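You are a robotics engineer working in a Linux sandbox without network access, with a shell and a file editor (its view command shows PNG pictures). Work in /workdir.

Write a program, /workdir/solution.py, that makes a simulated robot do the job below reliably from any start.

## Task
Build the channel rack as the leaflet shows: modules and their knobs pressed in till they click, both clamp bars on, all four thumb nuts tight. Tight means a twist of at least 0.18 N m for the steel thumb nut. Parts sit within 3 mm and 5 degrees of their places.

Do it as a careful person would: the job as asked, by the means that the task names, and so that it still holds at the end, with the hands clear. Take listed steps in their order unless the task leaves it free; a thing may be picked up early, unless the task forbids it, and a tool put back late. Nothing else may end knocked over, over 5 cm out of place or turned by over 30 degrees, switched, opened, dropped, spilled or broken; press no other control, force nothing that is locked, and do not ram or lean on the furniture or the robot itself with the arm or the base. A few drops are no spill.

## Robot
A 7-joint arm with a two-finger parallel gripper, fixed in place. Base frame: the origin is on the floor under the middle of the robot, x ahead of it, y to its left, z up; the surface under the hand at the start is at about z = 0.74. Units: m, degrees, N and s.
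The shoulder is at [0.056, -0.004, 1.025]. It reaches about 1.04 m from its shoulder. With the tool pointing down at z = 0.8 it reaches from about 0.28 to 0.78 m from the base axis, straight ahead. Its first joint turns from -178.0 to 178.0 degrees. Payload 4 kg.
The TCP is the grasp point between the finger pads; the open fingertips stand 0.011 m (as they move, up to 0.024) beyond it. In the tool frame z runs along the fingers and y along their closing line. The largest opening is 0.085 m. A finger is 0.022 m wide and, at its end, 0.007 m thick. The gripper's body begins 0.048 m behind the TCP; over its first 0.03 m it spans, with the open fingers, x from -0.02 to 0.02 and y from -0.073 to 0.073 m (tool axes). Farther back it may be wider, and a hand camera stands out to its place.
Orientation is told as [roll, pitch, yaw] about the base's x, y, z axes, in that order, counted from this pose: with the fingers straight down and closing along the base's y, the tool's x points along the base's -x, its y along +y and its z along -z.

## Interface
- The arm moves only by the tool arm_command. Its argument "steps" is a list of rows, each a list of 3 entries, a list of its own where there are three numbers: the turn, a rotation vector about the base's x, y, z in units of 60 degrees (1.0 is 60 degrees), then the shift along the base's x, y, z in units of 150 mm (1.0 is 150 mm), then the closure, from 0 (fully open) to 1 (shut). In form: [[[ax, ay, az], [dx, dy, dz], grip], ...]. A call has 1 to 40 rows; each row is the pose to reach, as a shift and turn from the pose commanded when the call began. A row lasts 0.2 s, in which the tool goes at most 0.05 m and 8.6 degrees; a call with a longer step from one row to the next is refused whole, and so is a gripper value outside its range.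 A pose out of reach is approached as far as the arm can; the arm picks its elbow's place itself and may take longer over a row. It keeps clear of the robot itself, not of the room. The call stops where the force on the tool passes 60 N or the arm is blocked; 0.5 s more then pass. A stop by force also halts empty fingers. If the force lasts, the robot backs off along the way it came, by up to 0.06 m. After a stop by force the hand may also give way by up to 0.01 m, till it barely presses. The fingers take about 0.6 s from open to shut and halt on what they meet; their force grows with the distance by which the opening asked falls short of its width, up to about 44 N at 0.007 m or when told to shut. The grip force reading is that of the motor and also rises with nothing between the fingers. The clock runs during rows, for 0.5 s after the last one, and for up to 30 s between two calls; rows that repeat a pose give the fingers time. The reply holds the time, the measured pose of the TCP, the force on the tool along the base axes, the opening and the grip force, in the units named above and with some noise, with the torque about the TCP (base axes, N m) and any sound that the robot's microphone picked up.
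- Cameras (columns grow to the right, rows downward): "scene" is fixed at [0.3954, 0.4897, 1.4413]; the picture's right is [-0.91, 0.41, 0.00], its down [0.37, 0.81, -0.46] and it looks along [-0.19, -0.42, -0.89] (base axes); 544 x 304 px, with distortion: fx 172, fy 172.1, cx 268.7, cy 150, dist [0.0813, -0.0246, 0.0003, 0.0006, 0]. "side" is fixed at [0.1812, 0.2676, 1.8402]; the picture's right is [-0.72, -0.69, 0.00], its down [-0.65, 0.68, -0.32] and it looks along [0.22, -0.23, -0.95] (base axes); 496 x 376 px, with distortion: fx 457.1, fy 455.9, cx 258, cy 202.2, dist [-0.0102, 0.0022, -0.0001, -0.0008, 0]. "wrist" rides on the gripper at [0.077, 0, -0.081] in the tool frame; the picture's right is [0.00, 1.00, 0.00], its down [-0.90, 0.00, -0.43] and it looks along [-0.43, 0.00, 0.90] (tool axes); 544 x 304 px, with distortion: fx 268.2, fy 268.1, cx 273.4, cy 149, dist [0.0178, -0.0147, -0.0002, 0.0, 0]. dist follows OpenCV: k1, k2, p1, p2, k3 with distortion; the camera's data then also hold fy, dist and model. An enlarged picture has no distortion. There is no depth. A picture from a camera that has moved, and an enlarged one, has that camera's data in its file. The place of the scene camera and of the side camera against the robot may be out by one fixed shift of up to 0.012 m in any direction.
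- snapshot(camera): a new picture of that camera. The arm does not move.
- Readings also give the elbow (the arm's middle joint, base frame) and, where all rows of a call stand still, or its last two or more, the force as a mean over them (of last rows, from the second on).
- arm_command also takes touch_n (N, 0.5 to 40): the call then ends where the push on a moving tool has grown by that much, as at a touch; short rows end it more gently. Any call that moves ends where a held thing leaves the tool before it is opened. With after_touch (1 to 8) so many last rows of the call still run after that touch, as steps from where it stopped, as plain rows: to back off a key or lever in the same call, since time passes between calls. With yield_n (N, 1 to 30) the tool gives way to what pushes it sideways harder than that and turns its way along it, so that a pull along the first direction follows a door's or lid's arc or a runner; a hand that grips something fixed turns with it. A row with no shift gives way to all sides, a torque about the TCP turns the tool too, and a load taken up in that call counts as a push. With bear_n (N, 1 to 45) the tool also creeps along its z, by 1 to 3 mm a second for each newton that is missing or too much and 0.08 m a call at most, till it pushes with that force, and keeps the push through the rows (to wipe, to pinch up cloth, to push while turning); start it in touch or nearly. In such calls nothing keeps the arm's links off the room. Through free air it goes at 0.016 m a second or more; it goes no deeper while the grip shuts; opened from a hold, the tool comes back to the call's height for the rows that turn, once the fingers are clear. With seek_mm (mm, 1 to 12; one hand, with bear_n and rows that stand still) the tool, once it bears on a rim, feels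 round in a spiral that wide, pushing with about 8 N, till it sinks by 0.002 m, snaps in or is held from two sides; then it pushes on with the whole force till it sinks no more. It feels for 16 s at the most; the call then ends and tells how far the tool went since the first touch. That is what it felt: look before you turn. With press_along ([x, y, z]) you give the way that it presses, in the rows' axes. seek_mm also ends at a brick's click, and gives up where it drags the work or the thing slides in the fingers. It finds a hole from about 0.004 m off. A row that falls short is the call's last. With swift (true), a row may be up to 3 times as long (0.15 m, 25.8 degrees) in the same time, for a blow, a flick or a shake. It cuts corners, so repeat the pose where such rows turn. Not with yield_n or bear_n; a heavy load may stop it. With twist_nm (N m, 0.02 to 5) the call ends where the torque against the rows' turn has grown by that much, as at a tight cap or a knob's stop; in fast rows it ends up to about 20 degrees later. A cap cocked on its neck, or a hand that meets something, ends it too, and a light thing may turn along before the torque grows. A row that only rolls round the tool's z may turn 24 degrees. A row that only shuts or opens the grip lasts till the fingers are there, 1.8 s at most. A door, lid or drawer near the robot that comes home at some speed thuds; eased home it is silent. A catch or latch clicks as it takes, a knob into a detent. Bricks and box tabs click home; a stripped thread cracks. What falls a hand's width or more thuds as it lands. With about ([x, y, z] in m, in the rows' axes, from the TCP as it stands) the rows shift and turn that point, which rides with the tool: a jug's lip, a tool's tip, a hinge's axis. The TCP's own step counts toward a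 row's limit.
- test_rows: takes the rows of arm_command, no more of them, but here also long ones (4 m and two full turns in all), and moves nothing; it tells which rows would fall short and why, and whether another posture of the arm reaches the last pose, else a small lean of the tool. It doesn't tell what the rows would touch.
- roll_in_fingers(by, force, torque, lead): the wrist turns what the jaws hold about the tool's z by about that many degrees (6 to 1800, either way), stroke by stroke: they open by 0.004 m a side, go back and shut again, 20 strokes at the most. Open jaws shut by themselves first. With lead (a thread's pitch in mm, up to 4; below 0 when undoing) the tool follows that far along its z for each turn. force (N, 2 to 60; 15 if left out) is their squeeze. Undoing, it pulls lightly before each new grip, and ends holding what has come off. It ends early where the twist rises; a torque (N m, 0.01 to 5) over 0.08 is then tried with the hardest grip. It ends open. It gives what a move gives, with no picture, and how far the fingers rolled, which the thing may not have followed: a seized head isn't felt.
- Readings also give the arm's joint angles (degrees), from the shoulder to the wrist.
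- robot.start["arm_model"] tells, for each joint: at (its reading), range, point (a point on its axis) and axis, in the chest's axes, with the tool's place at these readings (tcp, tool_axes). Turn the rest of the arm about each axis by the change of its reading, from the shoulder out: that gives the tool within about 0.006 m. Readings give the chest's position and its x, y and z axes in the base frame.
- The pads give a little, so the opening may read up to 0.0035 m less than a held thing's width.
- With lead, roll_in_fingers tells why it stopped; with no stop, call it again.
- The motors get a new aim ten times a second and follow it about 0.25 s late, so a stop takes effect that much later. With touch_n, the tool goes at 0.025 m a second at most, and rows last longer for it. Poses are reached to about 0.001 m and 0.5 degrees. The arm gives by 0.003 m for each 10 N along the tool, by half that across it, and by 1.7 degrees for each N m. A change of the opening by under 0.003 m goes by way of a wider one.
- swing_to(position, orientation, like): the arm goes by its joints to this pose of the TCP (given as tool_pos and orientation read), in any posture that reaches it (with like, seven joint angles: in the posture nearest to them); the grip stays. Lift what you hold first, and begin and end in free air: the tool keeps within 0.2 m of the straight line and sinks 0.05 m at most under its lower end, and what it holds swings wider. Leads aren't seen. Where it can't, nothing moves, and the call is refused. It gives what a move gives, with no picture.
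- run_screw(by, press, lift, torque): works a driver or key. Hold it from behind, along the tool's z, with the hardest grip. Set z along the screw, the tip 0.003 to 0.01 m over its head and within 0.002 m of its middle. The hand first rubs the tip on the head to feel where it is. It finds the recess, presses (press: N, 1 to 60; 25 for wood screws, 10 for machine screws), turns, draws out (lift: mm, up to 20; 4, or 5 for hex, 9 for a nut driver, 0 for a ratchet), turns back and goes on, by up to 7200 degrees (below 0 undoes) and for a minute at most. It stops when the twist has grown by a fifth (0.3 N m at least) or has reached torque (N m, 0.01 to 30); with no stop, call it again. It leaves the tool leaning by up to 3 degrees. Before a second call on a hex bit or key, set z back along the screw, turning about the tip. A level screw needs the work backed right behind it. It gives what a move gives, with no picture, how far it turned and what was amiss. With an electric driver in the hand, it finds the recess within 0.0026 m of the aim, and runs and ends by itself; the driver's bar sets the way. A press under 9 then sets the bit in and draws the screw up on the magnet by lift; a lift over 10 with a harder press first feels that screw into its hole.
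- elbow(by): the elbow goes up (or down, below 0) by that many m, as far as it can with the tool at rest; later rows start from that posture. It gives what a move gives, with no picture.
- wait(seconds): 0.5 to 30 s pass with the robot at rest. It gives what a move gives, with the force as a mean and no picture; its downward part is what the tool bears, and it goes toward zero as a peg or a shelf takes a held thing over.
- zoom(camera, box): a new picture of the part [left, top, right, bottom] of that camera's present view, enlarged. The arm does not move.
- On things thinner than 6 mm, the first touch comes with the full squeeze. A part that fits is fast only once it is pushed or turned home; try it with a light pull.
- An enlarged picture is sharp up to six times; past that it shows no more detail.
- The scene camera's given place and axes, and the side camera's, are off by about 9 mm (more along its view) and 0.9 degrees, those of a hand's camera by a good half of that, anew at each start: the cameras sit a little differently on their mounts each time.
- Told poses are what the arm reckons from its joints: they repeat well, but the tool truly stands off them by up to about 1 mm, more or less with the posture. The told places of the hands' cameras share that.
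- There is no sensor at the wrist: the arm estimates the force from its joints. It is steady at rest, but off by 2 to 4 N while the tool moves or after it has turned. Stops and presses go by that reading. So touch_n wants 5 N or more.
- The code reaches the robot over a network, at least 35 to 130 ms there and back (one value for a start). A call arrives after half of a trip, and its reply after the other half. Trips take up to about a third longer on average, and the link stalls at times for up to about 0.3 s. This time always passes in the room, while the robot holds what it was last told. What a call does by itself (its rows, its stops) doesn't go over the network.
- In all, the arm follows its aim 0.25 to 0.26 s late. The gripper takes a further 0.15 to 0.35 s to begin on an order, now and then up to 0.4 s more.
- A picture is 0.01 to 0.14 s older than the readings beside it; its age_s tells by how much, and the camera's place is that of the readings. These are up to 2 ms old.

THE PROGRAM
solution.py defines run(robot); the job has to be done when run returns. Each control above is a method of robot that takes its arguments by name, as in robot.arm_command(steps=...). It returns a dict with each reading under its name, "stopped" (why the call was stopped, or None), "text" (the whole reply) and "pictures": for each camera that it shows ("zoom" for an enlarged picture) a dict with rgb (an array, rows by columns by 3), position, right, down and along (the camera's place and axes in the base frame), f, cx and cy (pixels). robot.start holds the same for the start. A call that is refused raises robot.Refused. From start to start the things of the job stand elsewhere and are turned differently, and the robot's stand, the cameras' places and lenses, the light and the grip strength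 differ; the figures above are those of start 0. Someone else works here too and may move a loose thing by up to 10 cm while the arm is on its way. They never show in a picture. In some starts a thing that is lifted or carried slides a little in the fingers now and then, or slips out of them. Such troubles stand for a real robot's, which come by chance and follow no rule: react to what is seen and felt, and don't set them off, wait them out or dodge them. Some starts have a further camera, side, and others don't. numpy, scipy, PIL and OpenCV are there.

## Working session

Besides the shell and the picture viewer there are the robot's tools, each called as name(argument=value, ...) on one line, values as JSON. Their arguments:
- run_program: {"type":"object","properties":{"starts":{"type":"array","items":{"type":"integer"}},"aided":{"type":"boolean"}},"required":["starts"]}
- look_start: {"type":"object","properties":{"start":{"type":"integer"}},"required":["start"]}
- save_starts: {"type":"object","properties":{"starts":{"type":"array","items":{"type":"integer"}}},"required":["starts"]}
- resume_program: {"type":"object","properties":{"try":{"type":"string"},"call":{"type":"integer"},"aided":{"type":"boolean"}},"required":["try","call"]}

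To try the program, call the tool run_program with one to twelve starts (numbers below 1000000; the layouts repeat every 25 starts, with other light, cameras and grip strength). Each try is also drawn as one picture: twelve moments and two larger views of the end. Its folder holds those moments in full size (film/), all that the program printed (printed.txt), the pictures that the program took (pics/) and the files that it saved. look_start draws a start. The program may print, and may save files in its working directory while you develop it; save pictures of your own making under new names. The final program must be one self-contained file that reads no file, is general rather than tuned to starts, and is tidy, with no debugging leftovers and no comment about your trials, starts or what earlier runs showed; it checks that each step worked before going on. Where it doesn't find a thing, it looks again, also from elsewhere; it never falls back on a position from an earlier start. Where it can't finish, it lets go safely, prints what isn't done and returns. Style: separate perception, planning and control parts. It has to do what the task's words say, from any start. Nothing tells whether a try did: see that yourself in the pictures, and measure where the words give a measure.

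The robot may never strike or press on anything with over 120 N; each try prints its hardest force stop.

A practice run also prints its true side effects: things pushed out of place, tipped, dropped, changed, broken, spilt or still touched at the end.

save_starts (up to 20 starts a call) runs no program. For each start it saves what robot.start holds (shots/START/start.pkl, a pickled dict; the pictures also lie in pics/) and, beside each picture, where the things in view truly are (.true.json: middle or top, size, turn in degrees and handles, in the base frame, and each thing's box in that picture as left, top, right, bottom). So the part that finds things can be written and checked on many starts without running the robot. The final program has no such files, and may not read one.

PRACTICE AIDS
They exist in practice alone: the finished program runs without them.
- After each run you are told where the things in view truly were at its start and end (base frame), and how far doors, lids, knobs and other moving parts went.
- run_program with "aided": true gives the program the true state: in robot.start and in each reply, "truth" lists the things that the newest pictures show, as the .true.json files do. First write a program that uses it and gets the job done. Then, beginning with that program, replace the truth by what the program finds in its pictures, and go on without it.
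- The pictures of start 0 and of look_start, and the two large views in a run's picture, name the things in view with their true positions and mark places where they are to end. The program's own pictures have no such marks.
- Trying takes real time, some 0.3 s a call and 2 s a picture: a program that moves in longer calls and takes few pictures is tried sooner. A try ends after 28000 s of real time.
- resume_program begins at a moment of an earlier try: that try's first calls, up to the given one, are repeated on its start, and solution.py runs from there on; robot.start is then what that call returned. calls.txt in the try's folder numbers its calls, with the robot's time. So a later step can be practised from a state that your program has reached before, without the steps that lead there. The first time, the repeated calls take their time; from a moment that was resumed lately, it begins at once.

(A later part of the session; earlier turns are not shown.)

```bash
cd /workdir && wc -l src/* && cat mk.sh && cat main.py && cat src/60_job.py
```

```text
   105 src/00_head.py
   359 src/10_parts.py
   493 src/20_vision.py
   193 src/25_fallen.py
   115 src/30_kin.py
   482 src/40_plan.py
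   167 src/50_arm.py
   391 src/60_job.py
   253 src/70_build.py
  2558 total
#!/bin/bash
# usage: mk.sh experiment.py [state.pkl]
cat src/*.py tools/hooks.py > solution.py
if [ -n "$2" ]; then python3 - "$2" >> solution.py <<'P'
import sys,base64,pickle
b=open(sys.argv[1],'rb').read(); print('STATE=pickle.loads(base64.b64decode(%r))'%base64.b64encode(b)); print('resume at call',pickle.loads(b)['calls'],file=sys.stderr)
P
fi
cat $1 >> solution.py; python3 -m py_compile solution.py


_run=run
def run(robot):
    try: _run(Tap(robot))
    except Exception as e: log(traceback.format_exc()); print(repr(e))
class Surveyor:
    """Gets about the table, looks at things and keeps the scene up to date."""

    # Place along the rack, distance, heading and slant of the views that calibrate the hand camera.
    CALIBRATION_VIEWS = ((0.0, 0.42, 0, 0), (-0.11, 0.22, 0, -5), (0.11, 0.22, 0, -5), (0.03, 0.27, 90, -20),
                         (0.0, 0.30, 150, 10), (0.0, 0.26, -40, 20), (0.0, 0.28, -90, -15), (0.0, 0.30, -140, -25))
    # Rounds of spots in the rack's frame to look at; each later round sees the table from elsewhere.
    ROUNDS = (((0.0, 0.15), (-0.38, 0.15), (-0.38, -0.02), (-0.38, -0.19), (0.0, -0.17), (0.38, -0.19), (0.38, -0.02),
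               (0.38, 0.17)),
              ((0.5, 0.25), (0.55, 0.06), (0.5, -0.12), (0.22, -0.24), (0.25, -0.08), (0.25, 0.1), (0.0, 0.08),
               (-0.25, 0.1), (-0.25, -0.08), (-0.22, -0.24), (-0.5, -0.12), (-0.55, 0.06), (-0.5, 0.25)))

    def __init__(self, robot):
        self.arm = Arm(robot)
        self.camera = HandCamera(self.arm)
        self.kinematics = self.arm.kinematics
        self.scene = self.planner = self.load = None

    def travel(self, goal):
        """Goes to the goal clear of everything. If the arm winds itself up on the way, it unwinds and goes on."""
        arm = self.arm
        for last in (False, True):
            rows = self.planner.route(arm.aim, arm.joints[6], goal, arm.opening, self.load)
            if rows is not None and arm.follow(rows):
                arm.settle()
                posture = self.kinematics.posture(goal)
                if posture is not None and posture[2] == 0.0 and abs(arm.joints[2]) > 20.0:
                    arm.lift_elbow()
                if last or self.kinematics.plain(arm.joints):
                    return
            elif rows is not None and arm.stopped:
                if self.load is None or self.holding():
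                    self.planner.cruise = min(self.planner.cruise + 0.04, 0.2)
                raise Trouble("the arm stopped on its way")
            if not last:
                self.unwind(goal)
        raise Trouble("the arm can't get there")

    def unwind(self, goal):
        """Rises clear of the table and takes the arm's plainest posture on the goal's side."""
        note("UNWIND", self.arm.joints)
        arm, recess = self.arm, self.planner.recess(goal)
        posture = self.kinematics.posture(recess)
        arm.move(self.kinematics.drawn_in(raised(arm.aim, max(self.scene.table + 0.24 - arm.aim[2, 3], 0.0))))
        if not arm.swing(recess, posture):
            for joints in self.planner.stages(arm.joints, posture, arm.opening, self.load):
                if not arm.swing(self.kinematics.forward(joints)[0], joints):
                    break
                note("stage", joints, arm.joints)

    def holding(self):
        return self.load is not None and abs(self.arm.opening - self.load.width) < 5 * MM

    def look_from(self, target, distance, headings, slants):
        """Brings the camera to bear on the target. Returns whether it got there."""
        tool = self.planner.view(target, distance, headings, slants, self.arm.opening)
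        if tool is not None:
            with contextlib.suppress(Trouble):
                self.travel(tool)
                return True
        return False

    def look_for_rack(self, near):
        """Looks down on a pose from high above anything on the table and fits the rack to the picture."""
        arm, free = self.arm, Planner(self.kinematics, None)
        tool = self.kinematics.drawn_in(viewing_pose(near[:3, 3], 0.5, yaw_of(near) + 90.0, 0.0))
        above = raised(arm.aim, tool[2, 3] - arm.aim[2, 3])
        rows = straight(arm.aim, above, free.SPEED, free.SPIN) + free.arc(above, tool, arm.joints[6], 1.0)
        arm.follow(spaced(arm.aim, [self.kinematics.drawn_in(row) for row in rows]))
        return find_rack(self.camera.take(HandCamera.WHOLE), rack_outline(), near)

    def find_rack(self):
        """Sweeps the table in front of the robot; what looks like the rack is looked at once more, squarely."""
        for azimuth in (-20.0, 10.0, -50.0, 40.0, -80.0):
            column = upright((*self.kinematics.column, TABLE_HEIGHT + RACK[2]), azimuth)
            fit = self.look_for_rack(column @ upright((0.52, 0.0, 0.0), -90.0))
            if fit.support > 0.5:
                fit = self.look_for_rack(upright((*fit.pose[:2, 3], column[2, 3]), yaw_of(fit.pose)))
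            note("rack?", fit.support, fit.seen, pv(fit.pose))
            if fit.support > 0.68 and fit.seen > 0.7:
                self.scene = Scene(upright((*fit.pose[:2, 3], column[2, 3]), yaw_of(fit.pose)))
                self.planner = Planner(self.kinematics, self.scene)
                return
        raise Trouble("the rack is not in sight")

    def calibrate(self):
        """Measures the rack from all round, which also shows how the camera sits on the hand."""
        views, fits = [], []
        for x, distance, heading, slant in self.CALIBRATION_VIEWS:
            rack, back = self.scene.rack, self.scene.back
            if not self.look_from(apply(rack, (x, 0, 0)), distance, (back + heading, back + 0.8 * heading),
                                  (slant, slant / 2, 0, 10, -10, -20, 20)):
                continue
            view = self.camera.frame(apply(rack, corners((-0.2, -0.1, 0), (0.2, 0.1, 0))))
            _, start = search([view], rack_outline(), rack, 25 * MM, np.arange(-3.0, 3.1))[0]
            fit = fit_pose([view], rack_outline(), start, (20, 20, 10, 1.5, 1.5, 3),
                           reaches=np.array([3, 2, 1.5, 0.8, 0.5, 0.35]) * MM)
            if fit.support > 0.7:
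                views.append(view)
                fits.append(fit)
                if len(fits) == 1:
                    self.scene.rack = upright(fit.pose[:3, 3], yaw_of(fit.pose))
        if len(fits) < 4:
            raise Trouble("too few good views of the rack")
        self.camera.correction, self.scene.rack, misfit = calibrate_hand_camera(views, fits)
        note("calibrated", len(fits), misfit * 100)

    def look_round(self, spots):
        """Pictures of the given spots."""
        scene, views = self.scene, []
        for x, y in spots:
            target = apply(scene.rack, (x, y, -0.05))
            azimuth = self.kinematics.azimuth(target)
            headings = (scene.back, scene.back + wrap(azimuth - scene.back) / 2, azimuth)
            if self.look_from(target, 0.45, headings, (0, 10, -10, 20, -20, 30, -30, 40)):
                views += [self.camera.take(box) for box in HandCamera.HALVES]
        return views

    def without_known(self, view):
        """The view with the leaflet and the known loose parts masked."""
        view = view.copy()
        for thing in self.scene.loose:
            for low, high in BLOCKS[thing.kind]:
                view.cover(thing.pose, low - 2 * MM, high + 2 * MM)
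        if self.scene.leaflet is not None:
            view.cover(self.scene.leaflet, *centred((*LEAFLET, 0.0), y=LEAFLET[1] / 2))
        return view

    def without_rack(self, view):
        view = view.copy()
        view.cover(self.scene.rack, *centred(RACK))
        for thing in self.scene.fitted.values():
            for low, high in BLOCKS[thing.kind]:
                view.cover(thing.pose, low - MM, high + MM)
        return view

    def mask(self, view):
        """Masks the load, and those fitted parts that are not in the rack's outline."""
        if self.load:
            for low, high in BLOCKS[self.load.thing.kind]:
                view.cover(view.tool @ self.load.seat, low - 1.5 * MM, high + 1.5 * MM)
        for thing in self.scene.fitted.values():
            for low, high in {"module": BLOCKS["module"][2:3], "knob": ()}.get(thing.kind, BLOCKS[thing.kind]):
                view.cover(thing.pose, low - MM, high + MM)
        return view

    def fit_rack(self, view):
        return fit_pose([self.mask(view)], self.scene.outline(), self.scene.rack, (2, 2, 0.5, 0.2, 0.2, 0.5))

    def check_colour(self, thing):
        """Looks aslant at a part whose colour glare has washed out."""
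        azimuth = self.kinematics.azimuth(thing.pose[:3, 3])
        for heading, slant in ((0, 45), (70, 45), (-70, 45), (0, -40)):
            if not washed_out(thing.rgb):
                return
            if self.look_from(thing.pose[:3, 3], 0.32, azimuth + heading + np.array([0, 25, -25]), (slant, 0.75 * slant)):
                rgb, _ = paint([self.camera.frame(extent(thing.kind, thing.pose))], thing.pose, PAINT_SPOTS[thing.kind])
                note("colour", thing.kind, thing.rgb, rgb)
                thing.rgb = max(thing.rgb, rgb, key=chroma)

    def take_in(self, kind, views):
        """Adds those parts of a kind to the scene that the views show and that were not accounted for."""
        scene = self.scene
        wanted = scene.unaccounted(kind)
        if not wanted:
            return
        if kind == "bar":
            found = find_bars(views, scene.rack @ shift(0.0, -0.16, BAR_REST_HEIGHT - RACK[2]), 0.12,
                              np.arange(-14.0, 14.1, 0.5))
        else:
            found = [replace(thing, pose=scene.standing(kind, thing.pose)) for thing in find_things(kind, views, scene.table)]
        found = [thing for thing in found
                 if all(apart(thing.pose, known.pose) > 15 * MM for known in scene.loose if known.kind == kind)]
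        if any(wanted):
            if "orange" in wanted and all(colour_cost(thing.rgb, "orange") > 8.0 for thing in found):
                for thing in found:
                    self.check_colour(thing)
            found = name_colours(found, wanted)
        scene.loose += found[:len(wanted)]
        note("found", kind, len(found), "of", len(wanted))

    def explore(self):
        """Finds the rack, the furniture round it and all parts."""
        self.find_rack()
        self.calibrate()
        scene, views = self.scene, []
        for distance in (0.5, 0.43, 0.37):
            if scene.leaflet is None and self.look_from(apply(scene.rack, (0.0, 0.25, 0.05)), distance, [scene.back],
                                                        (30, 40, 20, 10)):
                scene.leaflet = find_leaflet(self.camera.take(HandCamera.WHOLE), scene.rack)
        for spots in self.ROUNDS:
            views += [self.without_rack(view) for view in self.look_round(spots)]
            scene.trays, scene.room, scene.loose = find_trays(views, scene.rack), Room(views, scene.rack), []
            for kind in BLOCKS:
                self.take_in(kind, views)
            bars = [thing.pose for thing in scene.loose if thing.kind == "bar"]
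            if len(bars) == 2:
                scene.rest = upright((*(bars[0] + bars[1])[:2, 3] / 2, scene.table), yaw_of(bars[0]))
            note("survey", len(scene.trays), len(scene.loose), scene.leaflet is not None)
            if len(scene.trays) == 2 and len(scene.loose) == len(STEPS):
                return

    def examine(self, kind, guess):
        """Looks closely at a pose from several sides. Returns the part that lies there, or None."""
        middle, views = apply(guess, SOLIDS[kind].middle), []
        azimuth, distance = self.kinematics.azimuth(middle), 0.21 + 0.4 * SOLIDS[kind].size.max()
        for heading, slant in ((80, 38), (0, 20), (0, -30), (-80, 38)):
            if self.look_from(middle, distance, azimuth + heading + np.array([0, 25, -25]), slant * np.array([1, 0.7, 0.4, 0])):
                views.append(self.without_known(self.camera.frame(extent(kind, guess, 25 * MM))))
        if len(views) < 2:
            return None
        score, frame = measure_tumbled(kind, views, self.scene.relief(), guess)
        note("examined", kind, len(views), score, pv(frame), tilt_of(frame))
        if score < 0.5:
            return None
        return Thing(kind, frame, paint(views, frame, PAINT_SPOTS[kind])[0], score, fallen=not self.scene.stands(kind, frame))

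    def find_missing(self, kind, views, middles):
        """Finds the missing parts of a kind that the views show round the given points, however they lie."""
        scene, known = self.scene, len(self.scene.loose)
        self.take_in(kind, [self.without_rack(view) for view in views])
        for thing in scene.loose[known:]:
            scene.loose.remove(thing)
            seen = self.examine(kind, thing.pose)
            scene.loose.append(replace(seen, colour=thing.colour) if seen and seen.fallen else thing)
        if not scene.unaccounted(kind):
            return
        views, relief = [self.without_known(view) for view in views], scene.relief()
        guesses = [found for middle in middles
                   for found in find_tumbled(showing(views, np.eye(4), [middle]), SOLIDS[kind], relief, middle, 0.25)]
        guesses = distinct([(score, frame @ shift(*SOLIDS[kind].middle)) for score, frame in guesses], 35 * MM)
        note("guesses", [(round(score, 2), pv(frame)[:3].round(), round(tilt_of(frame))) for score, frame in guesses[:5]])
        for score, frame in guesses[:5]:
            wanted = scene.unaccounted(kind)
            seen = self.examine(kind, frame @ shift(*-SOLIDS[kind].middle)) if wanted and score > 0.35 else None
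            if seen and (seen.fallen or not any(wanted)):
                scene.loose.append(replace(seen, colour=wanted[0]))
            elif seen:
                scene.loose += name_colours([seen], wanted)

    def find_again(self, thing):
        """Looks for a part round the spot where it was last known to be."""
        self.scene.loose.remove(thing)
        target = np.r_[thing.pose[:2, 3], self.scene.table + HEIGHT[thing.kind]]
        azimuth, views = self.kinematics.azimuth(target), []
        for distance, turns in ((0.33, (0, 30, -30)), (0.36, (70, 45, 20)), (0.36, (-70, -45, -20))):
            if self.look_from(target, distance, azimuth + np.array(turns), (10, 20, 0, -10, 30, 40)):
                views += [self.camera.take(box) for box in (HandCamera.WHOLE, HandCamera.MIDDLE)]
        if views:
            self.find_missing(thing.kind, views, [target])

    def locate(self, step):
        """The loose part for a step. If none is known, it looks over the whole table again."""
        scene, views = self.scene, []
        for spots in self.ROUNDS + (None,):
            things = [thing for thing in scene.loose if (thing.kind, thing.colour) == (step.kind, step.colour)]
            if things:
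                return min(things, key=lambda thing: apart(thing.pose, scene.place(step)) + thing.fallen)
            if spots:
                views += self.look_round(spots)
                self.find_missing(step.kind, views, apply(scene.rack, [(x, y, -RACK[2]) for x, y in spots]))
        raise Impasse("it is nowhere to be seen")


class Handler(Surveyor):
    """Picks parts up, carries them and sets them down."""

    # How far a standing part may differ from what is expected (mm and degrees), and the turns to search.
    LEEWAY = {"module": ((5, 5, 0.5, 0.7, 0.7, 4), np.arange(-6.0, 6.1, 2.0)),
              "knob": ((5, 5, 0.3, 0.01, 0.01, 0.01), (0.0,)),
              "nut": ((5, 5, 0.3, 0.01, 0.01, 0.01), (0.0,)),
              "bar": ((0.01, 5, 0.3, 0.01, 0.01, 1), (-1.0, 0.0, 1.0))}

    def look_closely(self, thing):
        """Measures a part from above it."""
        view = self.camera.frame(extent(thing.kind, thing.pose, 20 * MM))
        radius = (0.0, 3 * MM) if thing.kind == "bar" else 12 * MM
        fit = measure(outline_of(thing), view, thing.pose, radius, *self.LEEWAY[thing.kind])
        note("close look", thing, fit, thing.pose)
        if fit.support < 0.6:
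            raise Mislaid("it is not where it was seen", thing)
        thing.pose = upright(fit.pose[:3, 3], yaw_of(fit.pose)) if tilt_of(fit.pose) < 3.0 else fit.pose

    def measure_bar(self, thing):
        """Measures a bar against the rack, in one picture that shows both its holes and the studs."""
        scene = self.scene
        middle = (thing.pose[:3, 3] + scene.rack[:3, 3]) / 2
        if not self.look_from(middle, 0.27, [scene.back], (0, 10, -10, -20, 20, -30)):
            raise Trouble("there is no view of it")
        view = self.camera.frame(np.vstack([extent("bar", thing.pose, 25 * MM), apply(scene.rack, corners(*centred(RACK)))]))
        bar = measure(bar_outline, view, thing.pose, 10 * MM, (5, 5, 1, 0.01, 0.2, 2), np.arange(-2.0, 2.1, 0.5))
        rack = self.fit_rack(view)
        note("bar look", thing, bar, thing.pose)
        note("bar rack", None, rack, scene.rack)
        if bar.support < 0.7:
            raise Mislaid("it is not where it was seen", thing)
        seen = scene.rack @ inverse(rack.pose) @ bar.pose
        thing.pose = upright((*seen[:2, 3], thing.pose[2, 3]), yaw_of(seen))

    def hover(self, thing, place):
        """Chooses a grip and brings the open fingers over it. A standing part is measured once more from there."""
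        if thing.kind == "bar" and not thing.fallen:
            self.measure_bar(thing)
        for _ in range(3):
            grip, before = self.planner.grasp(thing, place), thing.pose
            if grip is None:
                raise Mislaid("there is no way to grasp it", thing)
            self.arm.prepare_opening(grip.width + Planner.GAP)
            with self.planner.trying(grip.tool):
                self.travel(raised(grip.tool, Planner.HOVER))
            if not thing.fallen:
                self.look_closely(thing)
            if apart(before, thing.pose) < 5 * MM:
                break
        return replace(grip, tool=thing.pose @ inverse(before) @ grip.tool)

    def pick(self, thing, place):
        """Takes the part between the fingers and lifts it. Returns the grip."""
        arm, grip = self.arm, self.hover(thing, place)
        arm.move(raised(grip.tool, (50 if thing.fallen else 26) * MM))
        with self.planner.trying(grip.tool):
            if arm.feel(grip.tool, 7.0) > 3 * MM:
                raise Mislaid("the fingers met something", thing)
            arm.set_opening(0.0)
            if arm.opening < grip.width - 3 * MM:
                raise Mislaid("the fingers missed it", thing)
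            if arm.opening > grip.width + 1.2 * MM:
                raise Mislaid("the fingers caught something else", thing)
        x, _, z = apply(inverse(arm.pose), grip.tool[:3, 3])
        self.load = Load(thing, shift(x, 0.0, z) @ grip.seat, grip.width)
        note("gripped", thing, pv(self.load.seat), arm.opening, tilt_of(grip.tool @ turn("x", 180)))
        if not arm.move(raised(arm.aim, 25 * MM), speed=0.06):
            raise Trouble("it did not come along")
        return grip

    def check_load(self):
        """Measures how the part sits in the fingers. Returns how far any corner of it has shifted."""
        load = self.load
        if not self.holding():
            raise Trouble("it has left the fingers")
        view = self.camera.frame(extent(load.thing.kind, self.arm.pose @ load.seat, 14 * MM))
        fit = measure_in_fingers(view, load.thing, load.seat)
        note("in hand", load.thing, fit, view.tool @ load.seat)
        if fit.support < (0.45 if load.thing.kind in ("knob", "bar") else 0.6):
            raise Trouble("it is not seen in the fingers")
        before, load.seat = load.seat, inverse(view.tool) @ fit.pose
        return np.linalg.norm(extent(load.thing.kind, before) - extent(load.thing.kind, load.seat), axis=1).max()

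    def lower(self, goal, force, speed=0.025):
        """Brings the load toward the goal till it meets that force. Returns how far above the goal it ended."""
        left = self.arm.feel(goal @ inverse(self.load.seat), force, speed)
        if not self.holding():
            raise Trouble("it has left the fingers")
        return left

    def let_go(self):
        """Opens the fingers a little and draws them away: straight up, or first backward from a part that may settle."""
        load, self.load = self.load, None
        load.thing.pose = self.arm.pose @ load.seat
        self.arm.set_opening(load.width + 9 * MM)
        if load.thing.fallen:
            self.arm.move(self.arm.aim @ shift(z=-25 * MM), speed=0.04)
        self.arm.move(raised(self.arm.aim, Planner.HOVER))

    def set_down(self, home):
        """Stands the load on a free spot where it can be taken with a better grip, or else where it came from."""
        thing = self.load.thing
        place = None if thing.kind == "bar" and not thing.fallen else self.planner.resting_place(self.load, home)
        note("resting place", None if place is None else pv(place))
        place = thing.pose if place is None else place
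        self.travel(raised(place, 25 * MM) @ inverse(self.load.seat))
        if not thing.fallen:
            with contextlib.suppress(Trouble):
                self.check_load()
        self.arm.move(raised(place, 12 * MM) @ inverse(self.load.seat), speed=0.05)
        self.lower(raised(place, -12 * MM), 6.0, speed=0.012)
        self.let_go()
        note("set down", thing, pv(thing.pose))
        if thing.fallen:
            self.find_again(thing)
        else:
            thing.pose = self.scene.standing(thing.kind, thing.pose)

    def back_off(self):
        """Draws the hand straight up from whatever it was doing; empty fingers open first."""
        arm = self.arm
        if not self.holding():
            arm.set_opening(min(arm.opening + 9 * MM, FULL_OPENING))
        height = self.scene.table + 0.19 - arm.aim[2, 3]
        if height > 0.0:
            arm.move(raised(arm.aim, min(height, Planner.HOVER)), speed=0.06)
```

```bash
cd /workdir && cat src/25_fallen.py
```

```text
# ---- Finding a part that lies any way up ---------------------------------------------


def contrasted(rgb):
    """A picture in which dark edges and changes of tint count as much as bright edges."""
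    light = np.log(np.maximum(rgb, 0.0) + 20.0)
    grey = light.mean(axis=2, keepdims=True)
    return 50.0 * (grey + 2.5 * cv2.GaussianBlur(light - grey, (0, 0), 0.8))


def foreground(rgb, window):
    """How much each pixel stands out from the surfaces round it, other than by a shadow (0 to 1)."""
    shrink = min(1.0, 15.0 / window)
    small = cv2.resize(rgb, None, fx=shrink, fy=shrink, interpolation=cv2.INTER_AREA).astype(np.uint8)
    grounds = np.pad(cv2.medianBlur(small, 15), ((6, 6), (6, 6), (0, 0)), mode="edge")
    light, least = cv2.GaussianBlur(rgb, (0, 0), 1.0), np.ones(rgb.shape[:2], np.float32)
    for row, column in itertools.product((0, 6, 12), repeat=2):
        ground = grounds[row:row + small.shape[0], column:column + small.shape[1]]
        change = np.log((light + 12.0) / (cv2.resize(ground, rgb.shape[1::-1], interpolation=cv2.INTER_NEAREST) + 12.0))
        grey = change.mean(axis=2)
        tint = np.linalg.norm(change - grey[..., None], axis=2)
        least = np.minimum(least, np.max([tint / 0.1 - 0.4, grey / 0.25 - 0.4, -grey / 0.3 - 1.0], axis=0))
    return np.maximum(least, 0.0)


class Relief:
    """The height of what is known to stand on the table, for each spot of it."""

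    CELL, HALF = 2 * MM, 600

    def __init__(self, table, points):
        self.table = table
        self.heights = np.full((2 * self.HALF + 1,) * 2, table, np.float32)
        np.maximum.at(self.heights, self.cells(points), points[:, 2])
        self.heights = cv2.morphologyEx(self.heights, cv2.MORPH_CLOSE, np.ones((9, 9), np.uint8))
        self.floor = cv2.erode(np.minimum(self.heights, table + TRAY_FLOOR), np.ones((5, 5), np.uint8))

    def cells(self, points):
        cells = np.clip(points[..., :2] / self.CELL + (self.HALF + 0.5), 0, 2 * self.HALF).astype(int)
        return cells[..., 0], cells[..., 1]

    def depth(self, points):
        """How far the points lie under the surface."""
        return self.heights[self.cells(points)] - points[..., 2]

    def sunk(self, solid, rotations, middles):
        """How surely a solid at each pose reaches into the table or into what stands on it (0 to 1)."""
        inner = self.depth(middles[:, None] + solid.core @ rotations.transpose(0, 2, 1)).max(axis=1)
        spokes = solid.vertices - solid.middle
        lowest = middles + np.einsum("nij,nj->ni", rotations, spokes[np.argmin(rotations[:, 2] @ spokes.T, axis=1)])
        under = self.floor[self.cells(lowest)] - lowest[:, 2] - 0.04 * np.median(solid.size)
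        return np.clip(np.maximum(inner / (6 * MM), under / (4 * MM)), 0.0, 1.0)

    def hides(self, points, eye):
        rays = (eye - points) / np.maximum(eye[2] - points[:, 2:], 0.1)
        return np.any([self.depth(points + rise * MM * rays) > 0.0 for rise in (15, 30, 45, 60)], axis=0)

    def scatter(self, middle, radius, count, chance):
        """Random spots on the surface round a point, the denser the nearer."""
        angles, spans = chance.uniform(0.0, 2 * np.pi, count), radius * chance.random(count) ** 0.6
        spots = np.c_[middle[0] + spans * np.cos(angles), middle[1] + spans * np.sin(angles)]
        return np.c_[spots, self.heights[self.cells(spots)]]


class EdgeMap:
    """A view's edges and foreground, blurred, for scoring many poses of a solid at once."""

    def __init__(self, view, solid, relief, blur):
        self.view, self.solid, self.relief = view, solid, relief
        pixel = view.pixel_size(ground_point(view, relief.table, np.array(view.clear.shape[::-1]) / 2))
        cell = max(pixel, blur / 3, 0.4 * MM)
        scale = pixel / cell
        self.f, self.centre = np.float32(view.f * scale), ((view.centre + 0.5) * scale - 0.5).astype(np.float32)
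        rgb = cv2.resize(view.rgb, None, fx=scale, fy=scale, interpolation=cv2.INTER_AREA)
        clear = cv2.resize(view.clear, None, fx=scale, fy=scale, interpolation=cv2.INTER_NEAREST)
        edges = cv2.GaussianBlur(edge_field(contrasted(rgb), clear), (0, 0), blur / cell) * np.hypot(1.0, 0.9 * blur / cell)
        edges /= np.maximum(np.linalg.norm(edges, axis=2, keepdims=True), 1.0)
        self.edges = np.dstack([edges, clear]).astype(np.float32)
        body = foreground(rgb, 3.5 * np.median(solid.size) / cell) * clear
        self.body = cv2.GaussianBlur(body.astype(np.float32), (0, 0), 0.6 * blur / cell)

    def shows(self, middles):
        pixels = self.view.project(middles)[0]
        inside = np.all((pixels > 0) & (pixels < self.view.clear.shape[::-1]), axis=1)
        return inside & ~self.relief.hides(middles, self.view.eye)

    def tally(self, rotations, middles):
        """For each pose: how well the picture bears it out, and how much of the outline is in view."""
        eye, camera = self.view.eye, self.view.camera[:3, :3]
        sketches = self.solid.sketched(np.einsum("nji,nj->ni", rotations, eye - middles))
        to_camera = (rotations.transpose(0, 2, 1) @ camera).astype(np.float32)
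        points, along, inside, outside = np.moveaxis(sketches @ to_camera[:, None], 1, 0)
        centres = ((middles - eye) @ camera).astype(np.float32)[:, None]

        def rays(spokes):
            spots = centres + spokes
            return spots[..., :2] / np.maximum(spots[..., 2:], 0.02)

        def sample(image, where):
            return cv2.remap(image, where * self.f + self.centre, None, cv2.INTER_LINEAR)

        outline = rays(points)
        dx, dy = np.moveaxis(along[..., :2] - outline * along[..., 2:], 2, 0)
        met = sample(self.edges, outline)
        edges = (met[..., 0] * (dy * dy - dx * dx) - 2 * met[..., 1] * dx * dy) / (dx * dx + dy * dy + 1e-9)
        body = sample(self.body, rays(inside)) - sample(self.body, rays(outside))
        return np.stack([0.6 * edges + 0.4 * body, met[..., 2]]).mean(axis=2)


def score_poses(maps, rotations, middles):
    """How well all views bear each pose out, less a penalty for lying inside what else is there."""
    solid, relief = maps[0].solid, maps[0].relief
    tallies, sunk = np.zeros((2, len(middles))), np.zeros(len(middles))
    for part in np.array_split(np.arange(len(middles)), len(middles) // 4000 + 1):
        sunk[part] = relief.sunk(solid, rotations[part], middles[part])
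        for edges in maps:
            shown = part[edges.shows(middles[part])]
            if len(shown):
                tallies[:, shown] += edges.tally(rotations[shown], middles[shown])
    return tallies[0] / (tallies[1] + 0.6) - 0.3 * sunk


def tumble(solid, spots, chance):
    """Random poses, as rotations and middles, in which the solid lies on or a little over the given spots."""
    count, hull = len(spots), ConvexHull(solid.vertices)
    a, b, c = np.moveaxis(solid.vertices[hull.simplices], 1, 0)
    areas = np.linalg.norm(np.cross(b - a, c - a), axis=1)
    wobble = chance.choice([0.03, 0.12, 1.0], (count, 1), p=[0.45, 0.4, 0.15]) * chance.normal(size=(count, 3))
    down = unit(hull.equations[chance.choice(len(areas), count, p=areas / areas.sum()), :3] + wobble)
    ahead = unit(np.cross(down, chance.normal(size=(count, 3))))
    lift = chance.exponential(chance.choice([0.01, 0.05, 0.2], count, p=[0.5, 0.35, 0.15]) * min(solid.size.max(), 0.13))
    height = functools.reduce(np.maximum, (down @ vertex for vertex in solid.vertices - solid.middle)) + lift
    return np.stack([ahead, np.cross(ahead, down), -down], axis=1), spots + height[:, None] * UP


def fittest(scores, rotations, middles, count, spacing):
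    """The best poses, with no more than one for each cell of places and attitudes."""
    order = np.argsort(-scores)[:40 * count]
    cells = np.round(np.c_[middles[order] / spacing, rotations[order, 2] * 1.5]).astype(int)
    order = order[np.sort(np.unique(cells, axis=0, return_index=True)[1])[:count]]
    return scores[order], rotations[order], middles[order]


def find_tumbled(views, solid, relief, middle, radius, guesses=()):
    """Poses round a point that explain the views best, bred from random ones, as (score, pose), best first."""
    chance, brood = np.random.default_rng(0), 12
    blur = np.clip(np.median(solid.size) / 14, 2 * MM, 5 * MM)
    levers = np.sqrt(np.sum(solid.size ** 2) - solid.size ** 2) / 2.5
    rotations, middles = tumble(solid, relief.scatter(middle, radius, int(8e5 * radius), chance), chance)
    for guess in guesses:
        rotations, middles = np.r_[rotations, [guess[:3, :3]]], np.r_[middles, [apply(guess, solid.middle)]]
    for share, count in ((1.0, 800), (0.6, 250), (0.35, 100), (0.2, 50)):
        maps = [EdgeMap(view, solid, relief, share * blur) for view in views]
        scores, rotations, middles = fittest(score_poses(maps, rotations, middles), rotations, middles, count, 3 * blur)
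        for stride in share * blur * np.array([2.0, 1.5, 1.0, 1.0, 0.7, 0.5]):
            size = (len(scores), brood, 6)
            steps = stride * chance.normal(size=size) * (chance.random(size) < 0.5)
            steps[:, ::2, :3] *= np.maximum(solid.size / np.median(solid.size), 1.0) ** 0.7
            turns = Rotation.from_rotvec((steps[..., 3:] / levers).reshape(-1, 3)).as_matrix()
            tried = (np.repeat(rotations, brood, axis=0) @ turns,
                     (middles[:, None] + steps[..., :3] @ rotations.transpose(0, 2, 1)).reshape(-1, 3))
            gains = score_poses(maps, *tried).reshape(-1, brood)
            better = gains.max(axis=1) > scores
            chosen = (brood * np.arange(len(scores)) + gains.argmax(axis=1))[better]
            scores[better], rotations[better], middles[better] = gains.ravel()[chosen], tried[0][chosen], tried[1][chosen]
    return sorted(((float(score), pose(rotation, middle - rotation @ solid.middle))
                   for score, rotation, middle in zip(scores, rotations, middles)), key=lambda found: -found[0])


def boss_is_up(views, face):
    """Whether the hole in a nut's level face lies a boss's height above the rim of that face."""
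    spread = (0.3, 0.3, 0.3, 0.01, 0.01, 0.01)
    rim = fit_pose(views, lambda eye: circle(NUT_FACE_RADIUS), face, (1, 1, 1, 1, 1, 0.01), reaches=FINE).pose
    flush, high = (fit_pose(views, lambda eye: circle(NUT_HOLE_RADIUS), raised(rim, height), spread, reaches=FINE[1:]).support
                   for height in (0.0, NUT_HEIGHT - KNURL_HEIGHT))
    note("boss", flush * 100, high * 100)
    return high > flush, rim


def measure_tumbled(kind, views, relief, guess):
    """The score and the fit of a part that lies any way up near the guess. A bar is the same either way up."""
    solid = SOLIDS[kind]
    score, frame = find_tumbled(views, solid, relief, apply(guess, solid.middle), 15 * MM + 0.2 * solid.size.max(), [guess])[0]
    if kind == "bar" and frame[2, 2] < 0.0:
        frame = frame @ shift(z=-BAR[2]) @ turn("x", 180.0)
    if kind == "nut" and abs(frame[2, 2]) > 0.95:
        over = shift(z=-KNURL_HEIGHT) @ turn("x", 180.0)
        flipped, face = boss_is_up(views, frame if frame[2, 2] > 0.0 else frame @ over)
        frame = face @ over if flipped else face
    views = [view for view in views if not relief.hides(apply(frame, solid.middle)[None], view.eye)[0]] or views
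    return score, fit_pose(views, solid, frame, (2, 2, 2, 4, 4, 4), reaches=(1.2 * MM, 0.8 * MM, 0.6 * MM))
```

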